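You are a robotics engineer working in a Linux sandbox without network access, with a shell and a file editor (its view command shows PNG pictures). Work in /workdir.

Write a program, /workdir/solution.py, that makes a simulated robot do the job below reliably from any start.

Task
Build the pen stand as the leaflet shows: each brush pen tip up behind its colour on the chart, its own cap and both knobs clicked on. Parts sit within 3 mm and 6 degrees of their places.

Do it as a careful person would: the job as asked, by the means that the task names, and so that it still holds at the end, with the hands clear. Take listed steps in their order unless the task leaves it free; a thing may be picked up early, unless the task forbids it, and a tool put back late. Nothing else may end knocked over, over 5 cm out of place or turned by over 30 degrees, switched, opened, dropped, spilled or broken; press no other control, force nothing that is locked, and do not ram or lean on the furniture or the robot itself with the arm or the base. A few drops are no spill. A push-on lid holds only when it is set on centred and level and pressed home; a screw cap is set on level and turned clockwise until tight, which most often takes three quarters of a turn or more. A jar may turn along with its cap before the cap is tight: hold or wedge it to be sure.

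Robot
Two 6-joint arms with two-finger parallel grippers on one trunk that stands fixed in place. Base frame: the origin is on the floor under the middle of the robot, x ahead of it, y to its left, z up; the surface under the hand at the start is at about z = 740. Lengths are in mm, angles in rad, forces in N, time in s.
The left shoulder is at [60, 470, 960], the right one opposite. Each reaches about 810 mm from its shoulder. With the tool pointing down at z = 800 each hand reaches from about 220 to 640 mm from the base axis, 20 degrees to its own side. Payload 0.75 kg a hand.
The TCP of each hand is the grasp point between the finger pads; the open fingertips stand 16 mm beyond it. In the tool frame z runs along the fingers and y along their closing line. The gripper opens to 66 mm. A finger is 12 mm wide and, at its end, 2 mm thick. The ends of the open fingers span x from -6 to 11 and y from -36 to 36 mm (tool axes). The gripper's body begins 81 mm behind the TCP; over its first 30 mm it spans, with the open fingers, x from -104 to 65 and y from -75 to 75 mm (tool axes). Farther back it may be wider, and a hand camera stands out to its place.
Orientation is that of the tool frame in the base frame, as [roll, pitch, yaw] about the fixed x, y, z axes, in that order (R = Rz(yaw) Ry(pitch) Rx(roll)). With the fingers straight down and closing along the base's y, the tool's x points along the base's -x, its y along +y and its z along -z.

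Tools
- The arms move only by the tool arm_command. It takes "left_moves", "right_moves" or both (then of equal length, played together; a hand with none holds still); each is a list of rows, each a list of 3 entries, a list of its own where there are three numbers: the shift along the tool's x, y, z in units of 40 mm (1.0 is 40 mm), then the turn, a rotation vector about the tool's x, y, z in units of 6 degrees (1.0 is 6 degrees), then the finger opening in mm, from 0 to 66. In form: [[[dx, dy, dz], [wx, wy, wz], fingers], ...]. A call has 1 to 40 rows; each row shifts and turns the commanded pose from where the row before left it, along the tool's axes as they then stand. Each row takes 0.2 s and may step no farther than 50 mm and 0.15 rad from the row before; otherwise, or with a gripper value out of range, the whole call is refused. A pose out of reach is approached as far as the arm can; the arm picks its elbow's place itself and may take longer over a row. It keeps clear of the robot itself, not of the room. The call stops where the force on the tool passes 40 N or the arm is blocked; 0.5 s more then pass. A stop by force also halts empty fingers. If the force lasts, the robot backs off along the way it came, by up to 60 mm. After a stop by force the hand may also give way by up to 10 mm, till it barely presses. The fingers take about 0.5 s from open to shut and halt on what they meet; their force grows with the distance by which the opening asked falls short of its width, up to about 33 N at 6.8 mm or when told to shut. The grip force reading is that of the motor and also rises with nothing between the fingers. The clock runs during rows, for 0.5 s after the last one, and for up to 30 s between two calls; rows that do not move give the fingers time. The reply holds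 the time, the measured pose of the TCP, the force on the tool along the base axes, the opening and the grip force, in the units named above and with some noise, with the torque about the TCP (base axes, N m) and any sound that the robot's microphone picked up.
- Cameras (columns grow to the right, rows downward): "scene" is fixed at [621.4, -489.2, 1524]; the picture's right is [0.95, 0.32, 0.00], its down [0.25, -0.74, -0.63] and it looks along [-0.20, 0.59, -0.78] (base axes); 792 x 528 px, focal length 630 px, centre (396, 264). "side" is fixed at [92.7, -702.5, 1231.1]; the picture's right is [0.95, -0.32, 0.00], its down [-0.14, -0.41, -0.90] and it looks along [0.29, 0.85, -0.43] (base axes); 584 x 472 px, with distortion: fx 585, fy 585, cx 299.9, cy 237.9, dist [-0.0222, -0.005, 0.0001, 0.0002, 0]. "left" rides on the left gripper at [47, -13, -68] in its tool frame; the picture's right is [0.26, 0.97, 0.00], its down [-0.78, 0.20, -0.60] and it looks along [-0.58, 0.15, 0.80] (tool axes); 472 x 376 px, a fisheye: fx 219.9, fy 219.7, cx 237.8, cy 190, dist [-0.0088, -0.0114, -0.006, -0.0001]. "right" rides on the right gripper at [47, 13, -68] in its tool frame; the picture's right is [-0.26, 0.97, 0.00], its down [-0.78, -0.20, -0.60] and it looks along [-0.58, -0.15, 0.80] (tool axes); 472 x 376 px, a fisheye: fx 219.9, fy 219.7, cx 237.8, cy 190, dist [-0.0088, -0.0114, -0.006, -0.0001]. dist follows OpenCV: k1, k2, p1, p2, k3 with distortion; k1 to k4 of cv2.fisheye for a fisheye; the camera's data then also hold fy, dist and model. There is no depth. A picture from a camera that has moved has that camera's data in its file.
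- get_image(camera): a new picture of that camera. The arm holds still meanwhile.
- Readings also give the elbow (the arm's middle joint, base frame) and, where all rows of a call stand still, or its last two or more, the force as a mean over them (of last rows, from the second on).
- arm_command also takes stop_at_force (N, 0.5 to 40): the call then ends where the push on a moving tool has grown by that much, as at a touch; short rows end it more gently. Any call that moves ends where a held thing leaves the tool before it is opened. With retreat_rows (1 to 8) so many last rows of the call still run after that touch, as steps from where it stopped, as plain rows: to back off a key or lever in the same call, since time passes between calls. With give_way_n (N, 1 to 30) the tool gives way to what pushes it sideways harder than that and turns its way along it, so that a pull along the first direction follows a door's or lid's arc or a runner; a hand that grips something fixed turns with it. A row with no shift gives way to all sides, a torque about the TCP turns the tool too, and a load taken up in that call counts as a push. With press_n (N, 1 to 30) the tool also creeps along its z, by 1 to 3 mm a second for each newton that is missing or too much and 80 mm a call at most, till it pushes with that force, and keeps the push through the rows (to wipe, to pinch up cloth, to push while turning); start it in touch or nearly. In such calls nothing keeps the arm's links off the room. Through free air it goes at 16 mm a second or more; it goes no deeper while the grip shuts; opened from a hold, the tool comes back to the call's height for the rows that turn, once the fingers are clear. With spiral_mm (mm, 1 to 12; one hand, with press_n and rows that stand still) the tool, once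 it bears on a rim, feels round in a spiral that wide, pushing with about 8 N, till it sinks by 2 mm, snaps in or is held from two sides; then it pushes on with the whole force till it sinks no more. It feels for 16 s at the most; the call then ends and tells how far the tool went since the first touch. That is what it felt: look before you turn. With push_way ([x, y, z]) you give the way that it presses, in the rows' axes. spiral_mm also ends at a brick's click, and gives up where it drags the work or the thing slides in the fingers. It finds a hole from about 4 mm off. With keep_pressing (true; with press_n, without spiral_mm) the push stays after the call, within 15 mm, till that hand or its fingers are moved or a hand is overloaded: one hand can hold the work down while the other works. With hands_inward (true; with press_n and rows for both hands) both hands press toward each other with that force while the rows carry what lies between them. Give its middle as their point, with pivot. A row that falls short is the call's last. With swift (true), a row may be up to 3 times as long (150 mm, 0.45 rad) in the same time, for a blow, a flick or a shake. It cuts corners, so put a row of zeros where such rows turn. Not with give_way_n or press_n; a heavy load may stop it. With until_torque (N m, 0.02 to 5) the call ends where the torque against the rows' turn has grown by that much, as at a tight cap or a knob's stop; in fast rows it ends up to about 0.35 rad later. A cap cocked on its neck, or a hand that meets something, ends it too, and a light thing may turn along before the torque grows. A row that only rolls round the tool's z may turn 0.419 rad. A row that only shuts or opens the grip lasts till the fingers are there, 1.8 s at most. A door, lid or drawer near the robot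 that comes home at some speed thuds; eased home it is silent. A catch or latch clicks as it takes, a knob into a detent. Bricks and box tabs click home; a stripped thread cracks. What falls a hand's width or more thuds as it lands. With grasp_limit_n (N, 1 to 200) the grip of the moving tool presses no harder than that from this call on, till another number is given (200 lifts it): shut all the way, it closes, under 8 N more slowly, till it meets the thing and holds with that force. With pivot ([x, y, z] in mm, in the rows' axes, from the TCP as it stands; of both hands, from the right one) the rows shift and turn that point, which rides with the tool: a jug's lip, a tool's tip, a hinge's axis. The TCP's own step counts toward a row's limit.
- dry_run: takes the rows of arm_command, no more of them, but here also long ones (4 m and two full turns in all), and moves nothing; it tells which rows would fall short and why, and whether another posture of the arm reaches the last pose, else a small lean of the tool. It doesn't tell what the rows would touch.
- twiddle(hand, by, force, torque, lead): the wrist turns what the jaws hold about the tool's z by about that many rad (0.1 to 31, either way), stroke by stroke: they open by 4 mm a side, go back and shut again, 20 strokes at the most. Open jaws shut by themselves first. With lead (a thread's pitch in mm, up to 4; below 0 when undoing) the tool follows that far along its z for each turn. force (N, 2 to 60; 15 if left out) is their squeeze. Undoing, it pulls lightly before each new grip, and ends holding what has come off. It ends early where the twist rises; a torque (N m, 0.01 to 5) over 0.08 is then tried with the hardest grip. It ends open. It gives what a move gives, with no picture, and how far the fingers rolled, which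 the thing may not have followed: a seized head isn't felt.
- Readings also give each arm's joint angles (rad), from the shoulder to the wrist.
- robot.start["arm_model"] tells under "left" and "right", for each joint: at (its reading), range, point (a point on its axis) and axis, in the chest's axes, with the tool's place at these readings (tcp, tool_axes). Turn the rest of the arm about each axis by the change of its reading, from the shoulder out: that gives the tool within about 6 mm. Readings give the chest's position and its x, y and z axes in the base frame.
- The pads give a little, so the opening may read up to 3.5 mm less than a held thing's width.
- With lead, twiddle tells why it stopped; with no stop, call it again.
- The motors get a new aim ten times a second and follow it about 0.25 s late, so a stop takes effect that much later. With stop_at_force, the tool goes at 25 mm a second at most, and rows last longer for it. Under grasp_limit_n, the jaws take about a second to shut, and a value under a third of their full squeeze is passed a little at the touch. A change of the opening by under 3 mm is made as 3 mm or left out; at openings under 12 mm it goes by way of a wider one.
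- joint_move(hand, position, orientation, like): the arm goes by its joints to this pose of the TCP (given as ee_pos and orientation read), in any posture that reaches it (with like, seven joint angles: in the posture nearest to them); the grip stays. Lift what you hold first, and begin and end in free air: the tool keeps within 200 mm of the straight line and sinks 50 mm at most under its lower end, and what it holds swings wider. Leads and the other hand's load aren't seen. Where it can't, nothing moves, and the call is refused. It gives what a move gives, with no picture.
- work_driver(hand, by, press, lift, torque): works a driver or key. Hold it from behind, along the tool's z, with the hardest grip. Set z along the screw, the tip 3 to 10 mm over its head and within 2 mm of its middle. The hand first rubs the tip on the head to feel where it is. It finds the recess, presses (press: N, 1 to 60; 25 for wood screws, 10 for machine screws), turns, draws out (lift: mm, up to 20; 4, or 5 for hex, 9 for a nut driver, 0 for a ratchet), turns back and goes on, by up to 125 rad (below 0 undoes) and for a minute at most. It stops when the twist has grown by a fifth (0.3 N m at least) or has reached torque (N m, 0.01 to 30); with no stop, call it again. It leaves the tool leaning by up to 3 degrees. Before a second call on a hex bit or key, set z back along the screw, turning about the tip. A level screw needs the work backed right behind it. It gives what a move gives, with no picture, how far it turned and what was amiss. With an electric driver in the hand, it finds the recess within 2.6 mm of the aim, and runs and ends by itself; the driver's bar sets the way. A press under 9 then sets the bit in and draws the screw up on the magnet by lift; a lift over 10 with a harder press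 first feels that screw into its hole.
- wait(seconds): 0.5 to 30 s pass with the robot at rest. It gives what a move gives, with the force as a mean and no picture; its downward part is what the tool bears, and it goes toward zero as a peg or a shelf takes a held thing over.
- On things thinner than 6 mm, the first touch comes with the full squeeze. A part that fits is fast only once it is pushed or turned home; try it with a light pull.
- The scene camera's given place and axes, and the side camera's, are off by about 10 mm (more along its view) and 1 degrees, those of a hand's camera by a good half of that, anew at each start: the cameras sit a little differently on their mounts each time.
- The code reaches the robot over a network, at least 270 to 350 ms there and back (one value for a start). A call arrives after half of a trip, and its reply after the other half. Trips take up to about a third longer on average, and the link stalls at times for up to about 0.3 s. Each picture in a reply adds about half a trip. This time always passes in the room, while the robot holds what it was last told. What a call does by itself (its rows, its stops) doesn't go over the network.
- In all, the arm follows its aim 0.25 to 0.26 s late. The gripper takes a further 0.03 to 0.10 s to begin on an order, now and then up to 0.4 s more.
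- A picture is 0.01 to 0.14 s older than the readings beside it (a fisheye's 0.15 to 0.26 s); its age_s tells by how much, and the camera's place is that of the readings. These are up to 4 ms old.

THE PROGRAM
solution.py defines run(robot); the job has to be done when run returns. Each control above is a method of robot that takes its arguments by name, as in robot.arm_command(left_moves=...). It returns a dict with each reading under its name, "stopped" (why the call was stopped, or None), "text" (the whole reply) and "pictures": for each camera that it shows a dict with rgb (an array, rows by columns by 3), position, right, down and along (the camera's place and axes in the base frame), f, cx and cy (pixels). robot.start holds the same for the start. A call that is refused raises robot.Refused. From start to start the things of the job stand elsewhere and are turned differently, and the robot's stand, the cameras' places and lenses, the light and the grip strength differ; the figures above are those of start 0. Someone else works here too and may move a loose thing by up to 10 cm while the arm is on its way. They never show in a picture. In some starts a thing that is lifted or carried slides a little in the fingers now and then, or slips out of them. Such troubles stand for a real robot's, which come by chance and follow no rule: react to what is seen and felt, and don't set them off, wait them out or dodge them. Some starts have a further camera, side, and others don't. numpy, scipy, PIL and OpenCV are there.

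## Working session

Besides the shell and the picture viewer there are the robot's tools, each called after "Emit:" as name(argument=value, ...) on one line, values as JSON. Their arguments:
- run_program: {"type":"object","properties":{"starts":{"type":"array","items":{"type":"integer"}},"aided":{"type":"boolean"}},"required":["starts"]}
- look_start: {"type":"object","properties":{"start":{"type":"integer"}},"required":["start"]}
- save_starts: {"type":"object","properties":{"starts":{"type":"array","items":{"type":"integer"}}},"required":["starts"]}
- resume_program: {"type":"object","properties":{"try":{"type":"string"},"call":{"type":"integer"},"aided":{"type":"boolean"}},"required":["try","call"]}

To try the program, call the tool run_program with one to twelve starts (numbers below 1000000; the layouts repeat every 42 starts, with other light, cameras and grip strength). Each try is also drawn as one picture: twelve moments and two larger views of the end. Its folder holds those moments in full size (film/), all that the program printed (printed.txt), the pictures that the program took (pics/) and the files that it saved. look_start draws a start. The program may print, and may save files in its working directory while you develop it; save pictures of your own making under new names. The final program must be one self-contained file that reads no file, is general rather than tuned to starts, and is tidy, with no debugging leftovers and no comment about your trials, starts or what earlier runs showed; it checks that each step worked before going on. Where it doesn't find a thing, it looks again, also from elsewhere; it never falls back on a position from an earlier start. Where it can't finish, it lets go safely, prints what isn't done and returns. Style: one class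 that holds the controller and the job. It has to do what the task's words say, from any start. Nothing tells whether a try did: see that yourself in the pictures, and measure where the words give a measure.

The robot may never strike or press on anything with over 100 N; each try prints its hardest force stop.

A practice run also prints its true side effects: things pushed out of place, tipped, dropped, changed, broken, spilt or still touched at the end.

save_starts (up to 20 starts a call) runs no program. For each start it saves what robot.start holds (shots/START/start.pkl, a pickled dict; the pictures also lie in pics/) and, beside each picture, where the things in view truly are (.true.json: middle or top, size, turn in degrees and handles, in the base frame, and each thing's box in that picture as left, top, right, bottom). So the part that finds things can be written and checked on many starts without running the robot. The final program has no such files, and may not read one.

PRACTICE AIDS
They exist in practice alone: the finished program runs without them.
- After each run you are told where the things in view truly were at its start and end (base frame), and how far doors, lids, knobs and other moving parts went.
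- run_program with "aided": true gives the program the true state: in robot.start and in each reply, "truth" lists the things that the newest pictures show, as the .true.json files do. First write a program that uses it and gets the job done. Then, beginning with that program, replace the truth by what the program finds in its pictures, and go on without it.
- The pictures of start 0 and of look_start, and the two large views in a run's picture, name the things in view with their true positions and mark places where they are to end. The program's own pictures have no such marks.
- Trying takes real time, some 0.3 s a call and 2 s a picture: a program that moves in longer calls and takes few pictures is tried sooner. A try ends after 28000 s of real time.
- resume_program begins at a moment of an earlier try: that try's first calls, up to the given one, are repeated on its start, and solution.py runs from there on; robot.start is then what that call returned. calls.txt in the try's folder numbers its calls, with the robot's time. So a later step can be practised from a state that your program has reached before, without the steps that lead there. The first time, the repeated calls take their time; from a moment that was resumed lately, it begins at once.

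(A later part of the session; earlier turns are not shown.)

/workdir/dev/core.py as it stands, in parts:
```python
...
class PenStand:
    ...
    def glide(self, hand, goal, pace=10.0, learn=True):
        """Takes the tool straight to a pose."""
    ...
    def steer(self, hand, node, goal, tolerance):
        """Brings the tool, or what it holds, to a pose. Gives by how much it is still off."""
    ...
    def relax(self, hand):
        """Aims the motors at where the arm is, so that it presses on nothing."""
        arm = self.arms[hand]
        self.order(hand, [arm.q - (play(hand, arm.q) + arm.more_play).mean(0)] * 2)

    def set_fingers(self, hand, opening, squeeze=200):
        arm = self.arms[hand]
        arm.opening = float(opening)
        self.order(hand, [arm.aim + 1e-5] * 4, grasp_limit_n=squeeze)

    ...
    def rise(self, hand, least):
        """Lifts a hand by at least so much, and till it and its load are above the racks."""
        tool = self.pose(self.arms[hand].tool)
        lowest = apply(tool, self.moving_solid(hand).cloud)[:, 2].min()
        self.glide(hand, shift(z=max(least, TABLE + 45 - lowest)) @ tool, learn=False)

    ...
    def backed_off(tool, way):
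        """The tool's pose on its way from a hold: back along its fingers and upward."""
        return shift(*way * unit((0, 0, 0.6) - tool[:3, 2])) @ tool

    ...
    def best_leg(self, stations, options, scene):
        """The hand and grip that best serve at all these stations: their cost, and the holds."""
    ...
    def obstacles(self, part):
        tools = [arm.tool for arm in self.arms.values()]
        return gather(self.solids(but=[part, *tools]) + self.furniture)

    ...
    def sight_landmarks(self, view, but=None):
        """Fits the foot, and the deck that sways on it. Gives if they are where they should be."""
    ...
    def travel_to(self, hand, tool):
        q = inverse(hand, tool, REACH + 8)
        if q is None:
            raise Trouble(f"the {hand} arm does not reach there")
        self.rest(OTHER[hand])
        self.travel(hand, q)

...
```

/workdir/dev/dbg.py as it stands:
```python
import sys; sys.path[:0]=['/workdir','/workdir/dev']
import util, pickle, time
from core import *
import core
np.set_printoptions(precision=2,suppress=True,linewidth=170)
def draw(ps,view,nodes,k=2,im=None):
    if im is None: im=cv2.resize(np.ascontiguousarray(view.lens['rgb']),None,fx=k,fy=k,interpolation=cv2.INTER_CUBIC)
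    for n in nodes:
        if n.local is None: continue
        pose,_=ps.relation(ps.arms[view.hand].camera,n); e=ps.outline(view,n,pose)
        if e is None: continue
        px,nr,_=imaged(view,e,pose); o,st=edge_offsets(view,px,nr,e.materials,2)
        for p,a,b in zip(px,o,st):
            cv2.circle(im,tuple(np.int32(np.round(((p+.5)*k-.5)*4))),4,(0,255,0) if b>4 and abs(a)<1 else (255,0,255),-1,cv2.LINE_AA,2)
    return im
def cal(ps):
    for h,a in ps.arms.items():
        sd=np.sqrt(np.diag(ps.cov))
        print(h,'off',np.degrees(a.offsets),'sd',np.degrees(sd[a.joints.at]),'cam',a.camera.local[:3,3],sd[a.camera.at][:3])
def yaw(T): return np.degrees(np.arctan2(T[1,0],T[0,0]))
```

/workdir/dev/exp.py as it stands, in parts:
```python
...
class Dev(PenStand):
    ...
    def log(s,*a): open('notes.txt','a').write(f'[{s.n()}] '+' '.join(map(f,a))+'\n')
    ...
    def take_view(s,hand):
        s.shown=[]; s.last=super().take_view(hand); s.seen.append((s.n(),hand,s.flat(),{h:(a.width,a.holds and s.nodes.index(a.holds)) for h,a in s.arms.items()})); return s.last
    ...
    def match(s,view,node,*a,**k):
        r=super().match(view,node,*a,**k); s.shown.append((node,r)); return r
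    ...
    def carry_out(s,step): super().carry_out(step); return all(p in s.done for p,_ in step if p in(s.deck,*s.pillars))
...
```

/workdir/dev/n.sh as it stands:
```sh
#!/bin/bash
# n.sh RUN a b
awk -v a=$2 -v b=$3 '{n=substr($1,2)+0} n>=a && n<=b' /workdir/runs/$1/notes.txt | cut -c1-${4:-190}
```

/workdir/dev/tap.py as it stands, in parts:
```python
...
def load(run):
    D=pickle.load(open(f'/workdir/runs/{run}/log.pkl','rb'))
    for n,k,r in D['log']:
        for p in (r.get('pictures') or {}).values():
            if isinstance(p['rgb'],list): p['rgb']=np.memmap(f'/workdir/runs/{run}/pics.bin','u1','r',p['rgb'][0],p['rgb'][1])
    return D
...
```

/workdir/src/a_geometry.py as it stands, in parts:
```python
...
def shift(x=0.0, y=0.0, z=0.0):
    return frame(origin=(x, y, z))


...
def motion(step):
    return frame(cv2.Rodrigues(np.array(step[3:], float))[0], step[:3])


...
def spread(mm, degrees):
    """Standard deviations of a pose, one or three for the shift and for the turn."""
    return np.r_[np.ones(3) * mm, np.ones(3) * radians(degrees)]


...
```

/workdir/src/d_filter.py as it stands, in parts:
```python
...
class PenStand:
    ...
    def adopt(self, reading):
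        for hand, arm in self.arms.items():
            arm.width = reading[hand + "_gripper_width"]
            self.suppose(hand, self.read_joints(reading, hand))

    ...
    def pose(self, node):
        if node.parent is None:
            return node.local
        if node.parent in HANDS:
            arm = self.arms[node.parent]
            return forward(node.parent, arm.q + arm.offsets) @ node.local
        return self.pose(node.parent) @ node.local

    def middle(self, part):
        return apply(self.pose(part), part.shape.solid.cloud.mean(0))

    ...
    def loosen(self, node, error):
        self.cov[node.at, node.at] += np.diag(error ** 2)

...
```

Emit:
run_program(starts=[0,24,39,19,4,28,17,35], aided=true)

```text
start 0: the program ran to its end; ended at 972 s after 589 calls; force stops 0; side effects: none; picture: runs/030_start0/film.png
truly, at the start (base frame, mm): pen stand foot middle [468.0, 84.0, 752.0], turned -91.0 degrees; pillar middle [360.0, -270.0, 776.0], turned 94.0 degrees; pillar middle [529.0, -232.0, 776.0], turned -72.0 degrees; pen deck middle [371.0, -77.0, 756.0], turned -88.0 degrees; colour chart middle [559.0, 287.0, 765.0], turned -86.0 degrees; red brush pen middle [318.0, 236.0, 759.0], turned -78.0 degrees; orange brush pen middle [296.0, 342.0, 759.0], turned -78.0 degrees; yellow brush pen middle [332.0, 165.0, 759.0], turned -78.0 degrees; green brush pen middle [303.0, 307.0, 759.0], turned -78.0 degrees; blue brush pen middle [289.0, 377.0, 759.0], turned -78.0 degrees; purple brush pen middle [325.0, 200.0, 759.0], turned -78.0 degrees; pink brush pen middle [311.0, 271.0, 759.0], turned -78.0 degrees; pillar knob middle [530.0, -108.0, 765.0], turned -93.0 degrees; pillar knob middle [526.0, -168.0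, 765.0], turned -93.0 degrees; red brush pen cap middle [272.0, -7.0, 768.0], turned -97.0 degrees; orange brush pen cap middle [272.0, -121.0, 758.0], turned 157.0 degrees
truly, at the end (base frame, mm): pen stand foot middle [470.0, 86.0, 752.0], turned -90.0 degrees; pillar middle [478.0, -44.0, 787.0], turned 123.0 degrees; pillar middle [478.0, 216.0, 787.0], turned -25.0 degrees; pen deck middle [371.0, -77.0, 756.0], turned -88.0 degrees; colour chart middle [559.0, 287.0, 765.0], turned -86.0 degrees; red brush pen middle [318.0, 236.0, 759.0], turned -78.0 degrees; orange brush pen middle [296.0, 342.0, 759.0], turned -78.0 degrees; yellow brush pen middle [332.0, 165.0, 759.0], turned -78.0 degrees; green brush pen middle [303.0, 307.0, 759.0], turned -78.0 degrees; blue brush pen middle [289.0, 377.0, 759.0], turned -78.0 degrees; purple brush pen middle [325.0, 200.0, 759.0], turned -78.0 degrees; pink brush pen middle [311.0, 271.0, 759.0], turned -78.0 degrees; pillar knob middle [530.0, -108.0, 765.0], turned -93.0 degrees; pillar knob middle [526.0, -168.0, 765.0], turned -93.0 degrees; red brush pen cap middle [272.0, -7.0, 768.0], turned -97.0 degrees; orange brush pen cap middle [272.0, -121.0, 758.0], turned 157.0 degrees
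A ok 70
calls 589 real 944 robot 817 cpu 55 MB 373

start 24: the program ran to its end; ended at 255 s after 126 calls; force stops 1, the hardest at 176 N; side effects: none; picture: runs/030_start24/film.png
truly, at the start (base frame, mm): pen stand foot middle [561.0, 92.0, 752.0], turned -94.0 degrees; pillar middle [453.0, -312.0, 776.0], turned -96.0 degrees; pillar middle [640.0, 87.0, 776.0], turned -150.0 degrees; pen deck middle [462.0, -89.0, 756.0], turned -89.0 degrees; colour chart middle [662.0, 269.0, 765.0], turned -91.0 degrees; red brush pen middle [415.0, 176.0, 759.0], turned -100.0 degrees; orange brush pen middle [434.0, 282.0, 759.0], turned -100.0 degrees; yellow brush pen middle [401.0, 104.0, 759.0], turned -100.0 degrees; green brush pen middle [428.0, 247.0, 759.0], turned -100.0 degrees; blue brush pen middle [440.0, 317.0, 759.0], turned -100.0 degrees; purple brush pen middle [408.0, 140.0, 759.0], turned -100.0 degrees; pink brush pen middle [421.0, 210.0, 759.0], turned -100.0 degrees; pillar knob middle [596.0, -143.0, 765.0], turned -120.0 degrees; pillar knob middle [566.0, -195.0, 765.0], turned -120.0 degrees; red brush pen cap middle [381.0, -74.0, 768.0], turned -89.0 degrees; orange brush pen cap middle [383.0, -194.0, 768.0], turned -89.0 degrees
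truly, at the end (base frame, mm): pen stand foot middle [635.0, 217.0, 787.0], turned -55.0 degrees; pillar middle [498.0, 8.0, 749.0], turned 25.0 degrees; pillar middle [427.0, 263.0, 759.0], turned 80.0 degrees; pen deck middle [462.0, -89.0, 756.0], turned -88.0 degrees; colour chart middle [666.0, 268.0, 765.0], turned -91.0 degrees; red brush pen middle [415.0, 176.0, 759.0], turned -100.0 degrees; orange brush pen middle [434.0, 282.0, 759.0], turned -100.0 degrees; yellow brush pen middle [401.0, 104.0, 759.0], turned -100.0 degrees; green brush pen middle [427.0, 246.0, 759.0], turned -100.0 degrees; blue brush pen middle [440.0, 317.0, 759.0], turned -100.0 degrees; purple brush pen middle [408.0, 140.0, 759.0], turned -100.0 degrees; pink brush pen middle [421.0, 210.0, 759.0], turned -100.0 degrees; pillar knob middle [596.0, -143.0, 765.0], turned -120.0 degrees; pillar knob middle [566.0, -195.0, 765.0], turned -120.0 degrees; red brush pen cap middle [381.0, -74.0, 768.0], turned -89.0 degrees; orange brush pen cap middle [383.0, -194.0, 768.0], turned -89.0 degrees
A BAD cycle 1 call 124 16.4 [([681.0, 121.0, 842.0], 16), ([427.0, 263.0, 759.0], 104)]
calls 126 real 308 robot 193 cpu 41 MB 344

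start 39: the program ran to its end; ended at 580 s after 325 calls; force stops 0; side effects: none; picture: runs/030_start39/film.png
truly, at the start (base frame, mm): pen stand foot middle [566.0, 120.0, 752.0], turned -88.0 degrees; pillar middle [560.0, -77.0, 776.0], turned -84.0 degrees; pillar middle [652.0, -25.0, 776.0], turned 167.0 degrees; pen deck middle [447.0, -133.0, 756.0], turned -76.0 degrees; colour chart middle [652.0, 197.0, 765.0], turned -87.0 degrees; red brush pen middle [399.0, 190.0, 759.0], turned -104.0 degrees; orange brush pen middle [425.0, 295.0, 759.0], turned -104.0 degrees; yellow brush pen middle [380.0, 120.0, 759.0], turned -104.0 degrees; green brush pen middle [416.0, 260.0, 759.0], turned -104.0 degrees; blue brush pen middle [434.0, 329.0, 759.0], turned -104.0 degrees; purple brush pen middle [389.0, 155.0, 759.0], turned -104.0 degrees; pink brush pen middle [407.0, 224.0, 759.0], turned -104.0 degrees; pillar knob middle [567.0, -180.0, 765.0], turned -70.0 degrees; pillar knob middle [587.0, -237.0, 765.0], turned -70.0 degrees; red brush pen cap middle [327.0, -80.0, 758.0], turned 112.0 degrees; orange brush pen cap middle [352.0, -208.0, 768.0], turned -87.0 degrees
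truly, at the end (base frame, mm): pen stand foot middle [570.0, 122.0, 752.0], turned -88.0 degrees; pillar middle [584.0, -8.0, 787.0], turned -50.0 degrees; pillar middle [615.0, 249.0, 749.0], turned 179.0 degrees; pen deck middle [447.0, -133.0, 756.0], turned -76.0 degrees; colour chart middle [652.0, 197.0, 765.0], turned -87.0 degrees; red brush pen middle [399.0, 190.0, 759.0], turned -104.0 degrees; orange brush pen middle [425.0, 295.0, 759.0], turned -104.0 degrees; yellow brush pen middle [380.0, 120.0, 759.0], turned -104.0 degrees; green brush pen middle [416.0, 260.0, 759.0], turned -104.0 degrees; blue brush pen middle [434.0, 329.0, 759.0], turned -104.0 degrees; purple brush pen middle [389.0, 155.0, 759.0], turned -104.0 degrees; pink brush pen middle [407.0, 224.0, 759.0], turned -104.0 degrees; pillar knob middle [567.0, -180.0, 765.0], turned -70.0 degrees; pillar knob middle [587.0, -237.0, 765.0], turned -70.0 degrees; red brush pen cap middle [327.0, -80.0, 758.0], turned 112.0 degrees; orange brush pen cap middle [352.0, -208.0, 768.0], turned -87.0 degrees
A BAD cycle 28 call 323 16.4 [([584.0, -8.0, 787.0], 0), ([615.0, 249.0, 749.0], 90)]
calls 325 real 604 robot 486 cpu 46 MB 371

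start 19: the program ran to its end; ended at 563 s after 298 calls; force stops 1, the hardest at 40 N; side effects: pen pillar0 does not stay where it was left; picture: runs/030_start19/film.png
truly, at the start (base frame, mm): pen stand foot middle [565.0, 100.0, 752.0], turned -89.0 degrees; pillar middle [517.0, -305.0, 776.0], turned -81.0 degrees; pillar middle [660.0, -302.0, 776.0], turned -94.0 degrees; pen deck middle [470.0, -129.0, 756.0], turned -85.0 degrees; colour chart middle [677.0, 214.0, 765.0], turned -91.0 degrees; red brush pen middle [412.0, 188.0, 759.0], turned -107.0 degrees; orange brush pen middle [443.0, 292.0, 759.0], turned -107.0 degrees; yellow brush pen middle [391.0, 118.0, 759.0], turned -107.0 degrees; green brush pen middle [433.0, 257.0, 759.0], turned -107.0 degrees; blue brush pen middle [454.0, 325.0, 759.0], turned -107.0 degrees; purple brush pen middle [401.0, 153.0, 759.0], turned -107.0 degrees; pink brush pen middle [422.0, 222.0, 759.0], turned -107.0 degrees; pillar knob middle [571.0, -143.0, 765.0], turned -78.0 degrees; pillar knob middle [584.0, -201.0, 765.0], turned -78.0 degrees; red brush pen cap middle [379.0, -85.0, 758.0], turned 162.0 degrees; orange brush pen cap middle [359.0, -204.0, 768.0], turned -91.0 degrees
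truly, at the end (base frame, mm): pen stand foot middle [574.0, 84.0, 752.0], turned -88.0 degrees; pillar middle [575.0, -41.0, 787.0], turned 41.0 degrees; pillar middle [586.0, 195.0, 787.0], turned -27.0 degrees; pen deck middle [470.0, -129.0, 756.0], turned -85.0 degrees; colour chart middle [677.0, 214.0, 765.0], turned -91.0 degrees; red brush pen middle [412.0, 188.0, 759.0], turned -107.0 degrees; orange brush pen middle [443.0, 292.0, 759.0], turned -107.0 degrees; yellow brush pen middle [391.0, 118.0, 759.0], turned -107.0 degrees; green brush pen middle [433.0, 257.0, 759.0], turned -107.0 degrees; blue brush pen middle [454.0, 325.0, 759.0], turned -107.0 degrees; purple brush pen middle [401.0, 153.0, 759.0], turned -107.0 degrees; pink brush pen middle [422.0, 222.0, 759.0], turned -107.0 degrees; pillar knob middle [571.0, -143.0, 765.0], turned -78.0 degrees; pillar knob middle [584.0, -201.0, 765.0], turned -78.0 degrees; red brush pen cap middle [379.0, -85.0, 758.0], turned 162.0 degrees; orange brush pen cap middle [359.0, -204.0, 768.0], turned -91.0 degrees
B BAD cycle 15 call 296 20.8 [([573.0, -42.0, 787.0], 0), ([586.0, 196.0, 787.0], 0)]
calls 298 real 595 robot 476 cpu 52 MB 385

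start 4: the program ran to its end; ended at 529 s after 261 calls; force stops 1, the hardest at 277 N; side effects: none; picture: runs/030_start4/film.png
truly, at the start (base frame, mm): pen stand foot middle [469.0, -38.0, 752.0], turned -86.0 degrees; pillar middle [249.0, -345.0, 776.0], turned -110.0 degrees; pillar middle [397.0, -320.0, 776.0], turned -118.0 degrees; pen deck middle [354.0, -135.0, 756.0], turned -93.0 degrees; colour chart middle [574.0, 144.0, 765.0], turned -90.0 degrees; red brush pen middle [324.0, 131.0, 759.0], turned -80.0 degrees; orange brush pen middle [305.0, 237.0, 759.0], turned -80.0 degrees; yellow brush pen middle [337.0, 59.0, 759.0], turned -80.0 degrees; green brush pen middle [311.0, 202.0, 759.0], turned -80.0 degrees; blue brush pen middle [299.0, 272.0, 759.0], turned -80.0 degrees; purple brush pen middle [331.0, 94.0, 759.0], turned -80.0 degrees; pink brush pen middle [318.0, 165.0, 759.0], turned -80.0 degrees; pillar knob middle [452.0, -249.0, 765.0], turned -88.0 degrees; pillar knob middle [454.0, -309.0, 765.0], turned -88.0 degrees; red brush pen cap middle [268.0, -92.0, 768.0], turned -90.0 degrees; orange brush pen cap middle [254.0, -205.0, 758.0], turned 40.0 degrees
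truly, at the end (base frame, mm): pen stand foot middle [598.0, 81.0, 761.0], turned -124.0 degrees; pillar middle [584.0, -106.0, 749.0], turned -96.0 degrees; pillar middle [650.0, -32.0, 749.0], turned 23.0 degrees; pen deck middle [354.0, -135.0, 756.0], turned -93.0 degrees; colour chart middle [551.0, 174.0, 765.0], turned -98.0 degrees; red brush pen middle [324.0, 131.0, 759.0], turned -80.0 degrees; orange brush pen middle [305.0, 237.0, 759.0], turned -80.0 degrees; yellow brush pen middle [337.0, 59.0, 759.0], turned -80.0 degrees; green brush pen middle [311.0, 202.0, 759.0], turned -80.0 degrees; blue brush pen middle [299.0, 272.0, 759.0], turned -80.0 degrees; purple brush pen middle [331.0, 94.0, 759.0], turned -80.0 degrees; pink brush pen middle [318.0, 165.0, 759.0], turned -80.0 degrees; pillar knob middle [452.0, -249.0, 765.0], turned -88.0 degrees; pillar knob middle [454.0, -309.0, 765.0], turned -88.0 degrees; red brush pen cap middle [268.0, -92.0, 768.0], turned -90.0 degrees; orange brush pen cap middle [254.0, -205.0, 758.0], turned 40.0 degrees
B BAD cycle 13 call 259 0.0 [([584.0, -106.0, 749.0], 90), ([650.0, -32.0, 749.0], 90)]
calls 261 real 590 robot 450 cpu 54 MB 344

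start 28: the program ran to its end; ended at 405 s after 217 calls; force stops 0; side effects: none; picture: runs/030_start28/film.png
truly, at the start (base frame, mm): pen stand foot middle [528.0, 8.0, 752.0], turned -89.0 degrees; pillar middle [682.0, -211.0, 776.0], turned -43.0 degrees; pillar middle [430.0, 61.0, 776.0], turned 59.0 degrees; pen deck middle [404.0, -191.0, 756.0], turned -85.0 degrees; colour chart middle [607.0, 214.0, 765.0], turned -89.0 degrees; red brush pen middle [371.0, 210.0, 759.0], turned -92.0 degrees; orange brush pen middle [375.0, 318.0, 759.0], turned -92.0 degrees; yellow brush pen middle [368.0, 137.0, 759.0], turned -92.0 degrees; green brush pen middle [374.0, 282.0, 759.0], turned -92.0 degrees; blue brush pen middle [376.0, 353.0, 759.0], turned -92.0 degrees; purple brush pen middle [370.0, 173.0, 759.0], turned -92.0 degrees; pink brush pen middle [372.0, 245.0, 759.0], turned -92.0 degrees; pillar knob middle [491.0, -228.0, 765.0], turned -61.0 degrees; pillar knob middle [520.0, -280.0, 765.0], turned -61.0 degrees; red brush pen cap middle [307.0, -97.0, 768.0], turned -88.0 degrees; orange brush pen cap middle [319.0, -203.0, 758.0], turned -101.0 degrees
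truly, at the end (base frame, mm): pen stand foot middle [526.0, 10.0, 752.0], turned -86.0 degrees; pillar middle [542.0, -119.0, 787.0], turned -72.0 degrees; pillar middle [491.0, 197.0, 749.0], turned 41.0 degrees; pen deck middle [404.0, -191.0, 756.0], turned -85.0 degrees; colour chart middle [607.0, 214.0, 765.0], turned -89.0 degrees; red brush pen middle [371.0, 210.0, 759.0], turned -92.0 degrees; orange brush pen middle [375.0, 318.0, 759.0], turned -92.0 degrees; yellow brush pen middle [368.0, 137.0, 759.0], turned -92.0 degrees; green brush pen middle [374.0, 282.0, 759.0], turned -92.0 degrees; blue brush pen middle [376.0, 353.0, 759.0], turned -92.0 degrees; purple brush pen middle [370.0, 173.0, 759.0], turned -92.0 degrees; pink brush pen middle [372.0, 245.0, 759.0], turned -92.0 degrees; pillar knob middle [491.0, -228.0, 765.0], turned -61.0 degrees; pillar knob middle [520.0, -280.0, 765.0], turned -61.0 degrees; red brush pen cap middle [307.0, -97.0, 768.0], turned -88.0 degrees; orange brush pen cap middle [319.0, -203.0, 758.0], turned -101.0 degrees
B BAD cycle 14 call 215 16.6 [([542.0, -119.0, 787.0], 0), ([491.0, 197.0, 749.0], 90)]
calls 217 real 414 robot 311 cpu 39 MB 344

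start 17: the program ran to its end; ended at 373 s after 206 calls; force stops 1, the hardest at 40 N; side effects: none; picture: runs/030_start17/film.png
truly, at the start (base frame, mm): pen stand foot middle [525.0, 25.0, 752.0], turned -90.0 degrees; pillar middle [394.0, 44.0, 776.0], turned 62.0 degrees; pillar middle [616.0, -98.0, 776.0], turned -148.0 degrees; pen deck middle [404.0, -139.0, 756.0], turned -90.0 degrees; colour chart middle [628.0, 241.0, 765.0], turned -77.0 degrees; red brush pen middle [382.0, 177.0, 759.0], turned -104.0 degrees; orange brush pen middle [409.0, 281.0, 759.0], turned -104.0 degrees; yellow brush pen middle [364.0, 106.0, 759.0], turned -104.0 degrees; green brush pen middle [400.0, 246.0, 759.0], turned -104.0 degrees; blue brush pen middle [418.0, 315.0, 759.0], turned -104.0 degrees; purple brush pen middle [373.0, 141.0, 759.0], turned -104.0 degrees; pink brush pen middle [391.0, 211.0, 759.0], turned -104.0 degrees; pillar knob middle [498.0, -198.0, 765.0], turned -89.0 degrees; pillar knob middle [499.0, -258.0, 765.0], turned -89.0 degrees; red brush pen cap middle [315.0, -155.0, 758.0], turned 58.0 degrees; orange brush pen cap middle [297.0, -267.0, 768.0], turned -94.0 degrees
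truly, at the end (base frame, mm): pen stand foot middle [515.0, 9.0, 752.0], turned -95.0 degrees; pillar middle [500.0, 420.0, 749.0], turned -83.0 degrees; pillar middle [501.0, -124.0, 788.0], turned -169.0 degrees; pen deck middle [404.0, -139.0, 756.0], turned -90.0 degrees; colour chart middle [628.0, 241.0, 765.0], turned -77.0 degrees; red brush pen middle [382.0, 177.0, 759.0], turned -104.0 degrees; orange brush pen middle [409.0, 281.0, 759.0], turned -104.0 degrees; yellow brush pen middle [364.0, 106.0, 759.0], turned -104.0 degrees; green brush pen middle [400.0, 246.0, 759.0], turned -104.0 degrees; blue brush pen middle [418.0, 315.0, 759.0], turned -104.0 degrees; purple brush pen middle [373.0, 141.0, 759.0], turned -104.0 degrees; pink brush pen middle [391.0, 211.0, 759.0], turned -104.0 degrees; pillar knob middle [498.0, -198.0, 765.0], turned -89.0 degrees; pillar knob middle [499.0, -258.0, 765.0], turned -89.0 degrees; red brush pen cap middle [315.0, -155.0, 758.0], turned 58.0 degrees; orange brush pen cap middle [297.0, -267.0, 768.0], turned -94.0 degrees
C BAD cycle 18 call 204 0.0 [([500.0, 420.0, 749.0], 90), ([503.0, -127.0, 787.0], 0)]
calls 206 real 423 robot 283 cpu 55 MB 335

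start 35: the program ran to its end; ended at 503 s after 247 calls; force stops 0; side effects: none; picture: runs/030_start35/film.png
truly, at the start (base frame, mm): pen stand foot middle [561.0, -52.0, 752.0], turned -94.0 degrees; pillar middle [500.0, -382.0, 776.0], turned 158.0 degrees; pillar middle [511.0, -236.0, 776.0], turned -172.0 degrees; pen deck middle [441.0, -197.0, 756.0], turned -91.0 degrees; colour chart middle [648.0, 102.0, 765.0], turned -93.0 degrees; red brush pen middle [384.0, 74.0, 759.0], turned -95.0 degrees; orange brush pen middle [393.0, 182.0, 759.0], turned -95.0 degrees; yellow brush pen middle [378.0, 1.0, 759.0], turned -95.0 degrees; green brush pen middle [390.0, 146.0, 759.0], turned -95.0 degrees; blue brush pen middle [396.0, 217.0, 759.0], turned -95.0 degrees; purple brush pen middle [381.0, 37.0, 759.0], turned -95.0 degrees; pink brush pen middle [387.0, 109.0, 759.0], turned -95.0 degrees; pillar knob middle [563.0, -342.0, 765.0], turned -83.0 degrees; pillar knob middle [570.0, -401.0, 765.0], turned -83.0 degrees; red brush pen cap middle [356.0, -199.0, 768.0], turned -84.0 degrees; orange brush pen cap middle [317.0, -325.0, 748.0], turned -2.0 degrees
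truly, at the end (base frame, mm): pen stand foot middle [556.0, -26.0, 752.0], turned -84.0 degrees; pillar middle [577.0, -154.0, 787.0], turned -92.0 degrees; pillar middle [543.0, 106.0, 773.0], turned 67.0 degrees; pen deck middle [441.0, -197.0, 756.0], turned -91.0 degrees; colour chart middle [648.0, 102.0, 765.0], turned -93.0 degrees; red brush pen middle [384.0, 74.0, 759.0], turned -95.0 degrees; orange brush pen middle [393.0, 182.0, 759.0], turned -95.0 degrees; yellow brush pen middle [378.0, 1.0, 759.0], turned -95.0 degrees; green brush pen middle [390.0, 146.0, 759.0], turned -95.0 degrees; blue brush pen middle [396.0, 217.0, 759.0], turned -95.0 degrees; purple brush pen middle [381.0, 37.0, 759.0], turned -95.0 degrees; pink brush pen middle [387.0, 109.0, 759.0], turned -95.0 degrees; pillar knob middle [563.0, -342.0, 765.0], turned -83.0 degrees; pillar knob middle [570.0, -401.0, 765.0], turned -83.0 degrees; red brush pen cap middle [356.0, -199.0, 768.0], turned -84.0 degrees; orange brush pen cap middle [317.0, -325.0, 748.0], turned -2.0 degrees
115 the right hand has met something
119 the pillar is not where it should be
Trouble: no grip takes the pillar to its place.
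Trouble: no grip takes the pillar to its place.
140 the foot is not where it should be
C BAD cycle 14 call 245 16.6 [([577.0, -154.0, 787.0], 0), ([543.0, 106.0, 773.0], 90)]
calls 247 real 549 robot 397 cpu 76 MB 433
```

```bash
cd /workdir; cat > dev/cc.py <<'E'
import sys; sys.path[:0]=['/workdir/dev']
from tap import *
D=load(sys.argv[1]); a,b=map(int,sys.argv[2].split('-')); base=D.get('base',0)
for i,(n,k,r) in enumerate(D['log'],1+base):
    if a<=i<=b:
        if n=='get_image': print(i,'img',[([int(v) for v in t['centre']],t['tilt']) for t in r.get('truth') or [] if t['name'] in('pillar','pen stand foot')]); continue
        for h in HANDS:
            if h+'_moves' in k or k.get('hand')==h:
                m=k.get(h+'_moves',[]); s=np.sum([x[0] for x in m],0)*40 if m else np.zeros(3)
                print(i,h[0],len(m),f'|{norm(s):.0f}|',m and int(m[-1][2]),k.get('grasp_limit_n',''),'spiral'*('press_n' in k),r[h+'_ee_pos'],'F',r[h+'_ft_force'],'w',r[h+'_gripper_width'],r.get('heard') or '',(r['stopped'] or '')[17:50])
E
echo 24; python3 dev/cc.py 030_start24 116-125; echo 39; python3 dev/cc.py 030_start39 308-324 | grep -v "4 |0|"; echo 19; python3 dev/cc.py 030_start19 286-297; echo 4; python3 dev/cc.py 030_start4 249-260;  echo 17; python3 dev/cc.py 030_start17 196-205; echo 35;  python3 dev/cc.py 030_start35 108-119; grep -H heard runs/030*/notes.txt
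```

```text
24
116 img [([561, 92, 752], 0), ([559, -38, 787], 0), ([579, 221, 787], 0)]
117 r 9 |40| 34   [562.2, -39.2, 799.1] F [-6.4, -5.6, 1.5] w 34.2  
118 r 3 |10| 34   [559.1, -42.3, 792.7] F [-1.1, -1.2, 1.2] w 34.2  
119 r 4 |0| 0 200  [558.7, -42.3, 792.1] F [2.4, 1.2, 3.3] w 16.4  
120 r 2 |5| 0   [560.1, -41.3, 792.2] F [-12.7, -11.1, 7.4] w 16.4  
121 r 2 |16| 0   [559.9, -41.3, 792.4] F [1.1, 1.3, -1.1] w 16.4  
122 r 4 |0| 0 2  [560.3, -40.8, 792.7] F [0.2, -0.1, -0.5] w 17.2  
123 r 4 |0| 34 200  [547.4, -16.1, 809.9] F [2.8, 3.2, -0.1] w 66.0 thud (right hand): the force on the to
124 img [([641, 219, 789], 18), ([681, 121, 842], 16), ([427, 263, 759], 104)]
125 r 4 |0| 40 200  [545.8, -15.5, 810.3] F [-3.6, -2.7, 0.0] w 40.0  
39
308 r 2 |11| 0   [577.3, -11.4, 782.2] F [5.3, 5.7, 0.8] w 16.5  
311 r 2 |8| 34   [577.1, -11.5, 782.5] F [-4.0, -3.3, 0.8] w 34.4  
313 r 2 |5| 0   [577.5, -10.9, 782.4] F [-11.8, -10.8, 6.3] w 16.5  
314 r 2 |11| 0   [577.4, -10.8, 782.4] F [1.0, 3.1, 2.0] w 16.5  
317 r 2 |11| 34   [577.1, -9.6, 784.6] F [8.8, 8.7, -3.1] w 34.4  
319 r 3 |27| 0   [578.8, -10.5, 783.7] F [-5.9, -4.6, 8.7] w 16.4  
320 r 2 |17| 0   [578.8, -10.4, 783.8] F [2.2, 3.9, -0.3] w 16.4  
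323 img [([570, 122, 752], 0), ([584, -8, 787], 0), ([615, 249, 749], 90)]
19
286 r 2 |23| 0   [566.8, -17.0, 798.1] F [-2.1, -1.5, 0.4] w 16.6  
287 r 4 |0| 0 2  [567.5, -16.8, 798.9] F [-3.0, -0.6, -0.8] w 17.4  
288 r 4 |0| 34 2  [567.9, -16.9, 799.4] F [-0.6, -1.5, 0.4] w 34.4  
289 r 4 |0| 34 200  [568.1, -16.6, 799.6] F [-0.9, -1.1, 0.3] w 34.4  
290 img [([569, 96, 752], 0), ([572, -29, 787], 0), ([587, 210, 787], 0)]
291 r 7 |71| 34   [569.6, -16.9, 853.4] F [0.9, 1.8, -2.5] w 34.4  
292 r 12 |57| 34   [562.3, -34.5, 825.9] F [0.4, 0.8, 3.1] w 34.4  
293 img [([572, 96, 752], 0), ([573, -29, 787], 1), ([589, 208, 787], 2)]
294 r 8 |37| 34   [579.1, -26.1, 789.6] F [-8.2, -5.3, 1.2] w 34.4  
295 r 4 |0| 0 200  [577.4, -26.9, 784.9] F [-1.5, -2.6, 1.6] w 20.8  (right hand): the force on the to
296 img [([573, 83, 752], 0), ([573, -42, 787], 0), ([586, 196, 787], 0)]
297 r 4 |0| 40 200  [576.1, -24.4, 785.0] F [-1.5, -0.3, -1.2] w 39.7  
4
249 r 4 |0| 34 200  [491.3, -165.0, 797.9] F [1.0, 0.0, -2.0] w 34.2  
250 r 2 |11| 34   [492.2, -165.7, 796.1] F [-4.1, -3.3, 0.7] w 34.2  
251 r 4 |0| 0 200  [492.0, -164.8, 796.0] F [-1.7, -1.7, 0.5] w 16.6  
252 r 3 |9| 0   [491.9, -164.5, 795.2] F [1.3, 1.0, 12.6] w 16.6  
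253 r 2 |19| 0   [491.7, -164.0, 795.7] F [-4.5, -2.2, -0.9] w 16.6  
254 r 4 |0| 0 2  [492.3, -163.2, 797.0] F [-0.1, 0.5, -0.7] w 17.3  
255 r 4 |0| 34 2  [495.2, -172.5, 815.1] F [0.1, 1.1, -2.6] w 31.3  (right hand): the force on the to
256 r 4 |0| 34 200  [495.6, -172.5, 818.0] F [0.2, -0.1, -2.6] w 34.2  
257 r 6 |28| 34   [492.9, -163.1, 806.6] F [1.2, 1.0, 1.5] w 34.2  
258 r 4 |0| 0 200  [493.0, -163.6, 806.2] F [-1.0, -1.4, 1.1] w 0.0  
259 img [([598, 81, 761], 15), ([584, -106, 749], 90), ([650, -32, 749], 90)]
260 r 4 |0| 40 200  [492.6, -163.2, 806.1] F [0.2, -0.6, 0.7] w 40.0  
17
196 r 4 |0| 34 200  [534.6, -106.8, 788.5] F [-2.6, -1.8, -1.2] w 33.5  
197 r 2 |8| 34   [534.5, -107.0, 788.4] F [7.7, 4.3, -3.0] w 33.5  
198 r 4 |0| 0 200  [533.7, -106.8, 788.8] F [7.2, 5.3, -0.1] w 16.6  
199 r 3 |19| 0   [535.9, -105.5, 790.4] F [-13.1, -10.2, 10.4] w 16.6  
200 r 2 |13| 0   [535.7, -105.6, 790.9] F [-1.9, -0.2, -0.2] w 16.6  
201 r 4 |0| 34 200  [536.9, -104.9, 791.2] F [0.2, 0.3, 0.4] w 33.5  
202 r 2 |6| 34   [533.1, -106.3, 788.3] F [8.0, 6.0, -3.1] w 33.5  
203 r 4 |0| 0 200  [530.9, -99.9, 791.4] F [0.2, 1.3, 0.2] w 0.0  (right hand): the force on the to
204 img [([516, 9, 752], 0), ([500, 420, 749], 90), ([503, -127, 787], 0)]
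205 r 4 |0| 40 200  [530.5, -100.3, 791.0] F [-2.5, -2.1, -0.3] w 40.0  
35
108 img [([551, -28, 752], 0), ([500, -382, 776], 0), ([558, 98, 792], 5)]
109 l 3 |23| 66   [535.7, 85.1, 863.1] F [2.6, -1.3, -2.2] w 65.9  
110 img [([553, -26, 752], 0), ([500, -382, 776], 0), ([560, 99, 788], 3)]
111 l 12 |335| 66   [333.5, 328.7, 1000.8] F [2.9, -2.2, -0.7] w 65.9  
112 r 16 |454| 66   [512.1, 61.0, 839.0] F [-4.5, -6.3, 2.7] w 65.9  
113 r 0 |0| []   [511.0, 59.9, 832.4] F [-0.3, 1.4, 0.6] w 65.9  
114 r 5 |41| 66   [518.5, 57.5, 840.9] F [-0.4, 1.0, -2.2] w 65.9  
115 r 0 |0| []   [517.6, 56.2, 834.6] F [0.9, 0.5, 1.5] w 65.9  
116 r 5 |59| 66   [515.6, 55.2, 864.8] F [0.9, -0.1, -3.1] w 65.9  
117 r 15 |442| 66   [340.7, -335.2, 996.7] F [4.1, 2.6, -0.4] w 65.9  
118 l 13 |346| 48   [574.0, 97.3, 845.2] F [-6.2, 3.7, 1.6] w 48.1  
119 img [([556, -26, 752], 0), ([500, -382, 776], 0), ([543, 106, 773], 90)]
runs/030_start24/notes.txt:[123]    TEXT ['heard: thud', 'stopped in row 1 (right hand): the force on the tool passed its limit at 176 N (the readin']
```

```bash
cd /workdir; cat > dev/stress.py <<'E'
from exp import *
VAR={0:'D',24:'D',39:'E3',19:'E5',4:'E7',28:'F',17:'G',35:'G'}
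def stress(ps):
    start=int(os.getcwd().split('start')[-1]); rng=np.random.default_rng(start); variant=VAR[start]; v=variant[0]
    part,place=ps.todo[0]
    if v=='G': place=shift(np.sign(place[0,3])*64,ROW_Y,-12)
    ps.carry_out([(part,place)]); k=0; t0=ps.reading['time']
    while ps.reading['time']<t0+800:
        view=ps.take_view('left'); ps.sight_landmarks(view)
        station=ps.station(PILLAR,ps.pose(part),12); grips=[g for g in PILLAR.grips if g.width==18 and 33<g.pose[2,3]<44]
        _,holds=ps.best_leg([station],product(HANDS,grips),ps.obstacles(part)); h=holds[0]; hand=h.hand; arm=ps.arms[hand]
        arm.opening=30; ps.travel_to(hand,ps.backed_off(h.tool,40)); view=ps.take_view(hand); ps.loosen(ps.foot,spread((4,4,0),(0,0,1.5))); ps.sight_landmarks(view); ps.loosen(part,spread((1,1,0),0)); ps.match(view,part)
        tool=ps.pose(part)@h.on_part; ps.steer(hand,arm.tool,tool,spread(2,2))
        noisy=lambda z:shift(*rng.normal(0,1.,2),z)@tool@motion([0,0,0,*rng.normal(0,.015,3)])
        for c in range(14):
            k+=1; stop=None; w=16.6
            try:
                if v=='D':
                    ps.glide(hand,noisy(0),6,learn=False); k+=4
                    ps.reading=ps.robot.arm_command(**{hand+'_moves':[[[0,0,0],[0,0,0],o] for o in([0]*4+[30]*4)*5]}); stop=ps.reading['stopped']; ps.adopt(ps.reading)
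                elif v=='F':
                    ps.set_fingers(hand,0); w=arm.width; ps.glide(hand,noisy(-4),6,learn=False); ps.relax(hand); ps.set_fingers(hand,0,2)
                else:
                    ps.glide(hand,tool,6,learn=False); ps.set_fingers(hand,0); w=arm.width
                    if v=='E': z=ps.pose(arm.tool)[2,3]-tool[2,3]; ps.glide(hand,noisy(z+int(variant[1])),6,learn=False); ps.log('lift',ps.pose(arm.tool)[2,3]-tool[2,3]-z)
                    else: ps.glide(hand,noisy(-4),6,learn=False); ps.relax(hand)
                    ps.set_fingers(hand,30); stop=ps.reading['stopped']
            except Trouble: stop=1
            odd=stop or abs(w-16.6)>=1.5 or 'thud' in str(ps.reading.get('heard'))
            if odd or c==13:
                T=ps.robot.get_image(camera='scene')['truth']; t=min([t for t in T if t['name']=='pillar'],key=lambda t:norm(ps.middle(part)-t['centre']))
                if odd or t['tilt']>6 or abs(t['centre'][2]-787)>2.5: print(variant,'BAD cycle',k,'call',ps.n(),w,str(stop)[:70],t['centre'],t['tilt']); ps.set_fingers(hand,40); ps.rise(hand,60); return
        ps.set_fingers(hand,30); ps.rise(hand,50)
    print(variant,'ok',k)
E
dev/n.sh 030_start35 84 108 150
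```

```text
[85]  look l pillar 1.00 0.98 true [575, 11, 787] t0 est [576.6 14.2 788.6]
[91]  track l [0.8, 0.75, 0.69, 0.62] [0.7 0.2 0.4 0.4 0.3 0.0] doubt 1.88 w 16.60 true [576, 11, 820] t0 est [577.4 13.7 821.5]
[91] plan pillar put GOAL left grip 38.27 [-5.1 0.0 32.0] lean 38.22 q [44.0 55.0 63.0 -40.0 38.0 67.0] gape 16 cost 1.58
[93]  track l f1.00 [0.77, 0.68] [0.7 0.2 0.4 0.3 0.3 0.0] doubt 0.54 w 16.60 true [576, 77, 823] t1 est [578.0 79.7 823.9]
[95]  track l f1.00 [0.86, 0.76, 0.69, 0.61] [0.7 0.2 0.4 0.3 0.4 0.0] doubt 0.48 w 16.60 true [576, 77, 807] t1 est [577.4 79.4 808.3]
[97]   above [0.4 -0.4 -1.3 -0.1 0.0 -0.1] F [0.3 -0.8 -2.0]
[98]   down [0.7 -0.3 12.6 -0.2 -0.3 0.0] F [0.2 -1.2 3.7]
[99]   down [0.3 -0.3 12.1 -0.2 -0.1 -0.0] F [-8.1 7.5 5.9]
[100]    TEXT ['the left tool went since the first touch: [-0.3, 0.5, -12.0]', 'stopped in row 2 (left hand): it sank and bears again, or is held from
[101]  track l f0.90 [0.76, 0.72, 0.65] [1.3 0.2 0.1 0.2 -0.5 -0.0] doubt 0.91 w 16.30 true [578, 77, 787] t1 est [578.7 79.9 787.8]
[101]   felt [0.5 -0.0 -0.2 -0.5 -1.3 -0.1] F [-3.3 2.5 5.0]
[102]   down [0.1 -0.6 1.0 0.1 -0.3 -0.0] F [-9.8 8.3 3.1]
[108]  seated l pillar 0.11 0.14 False true [558, 98, 792] t5 est [579.0 79.6 788.0]
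```

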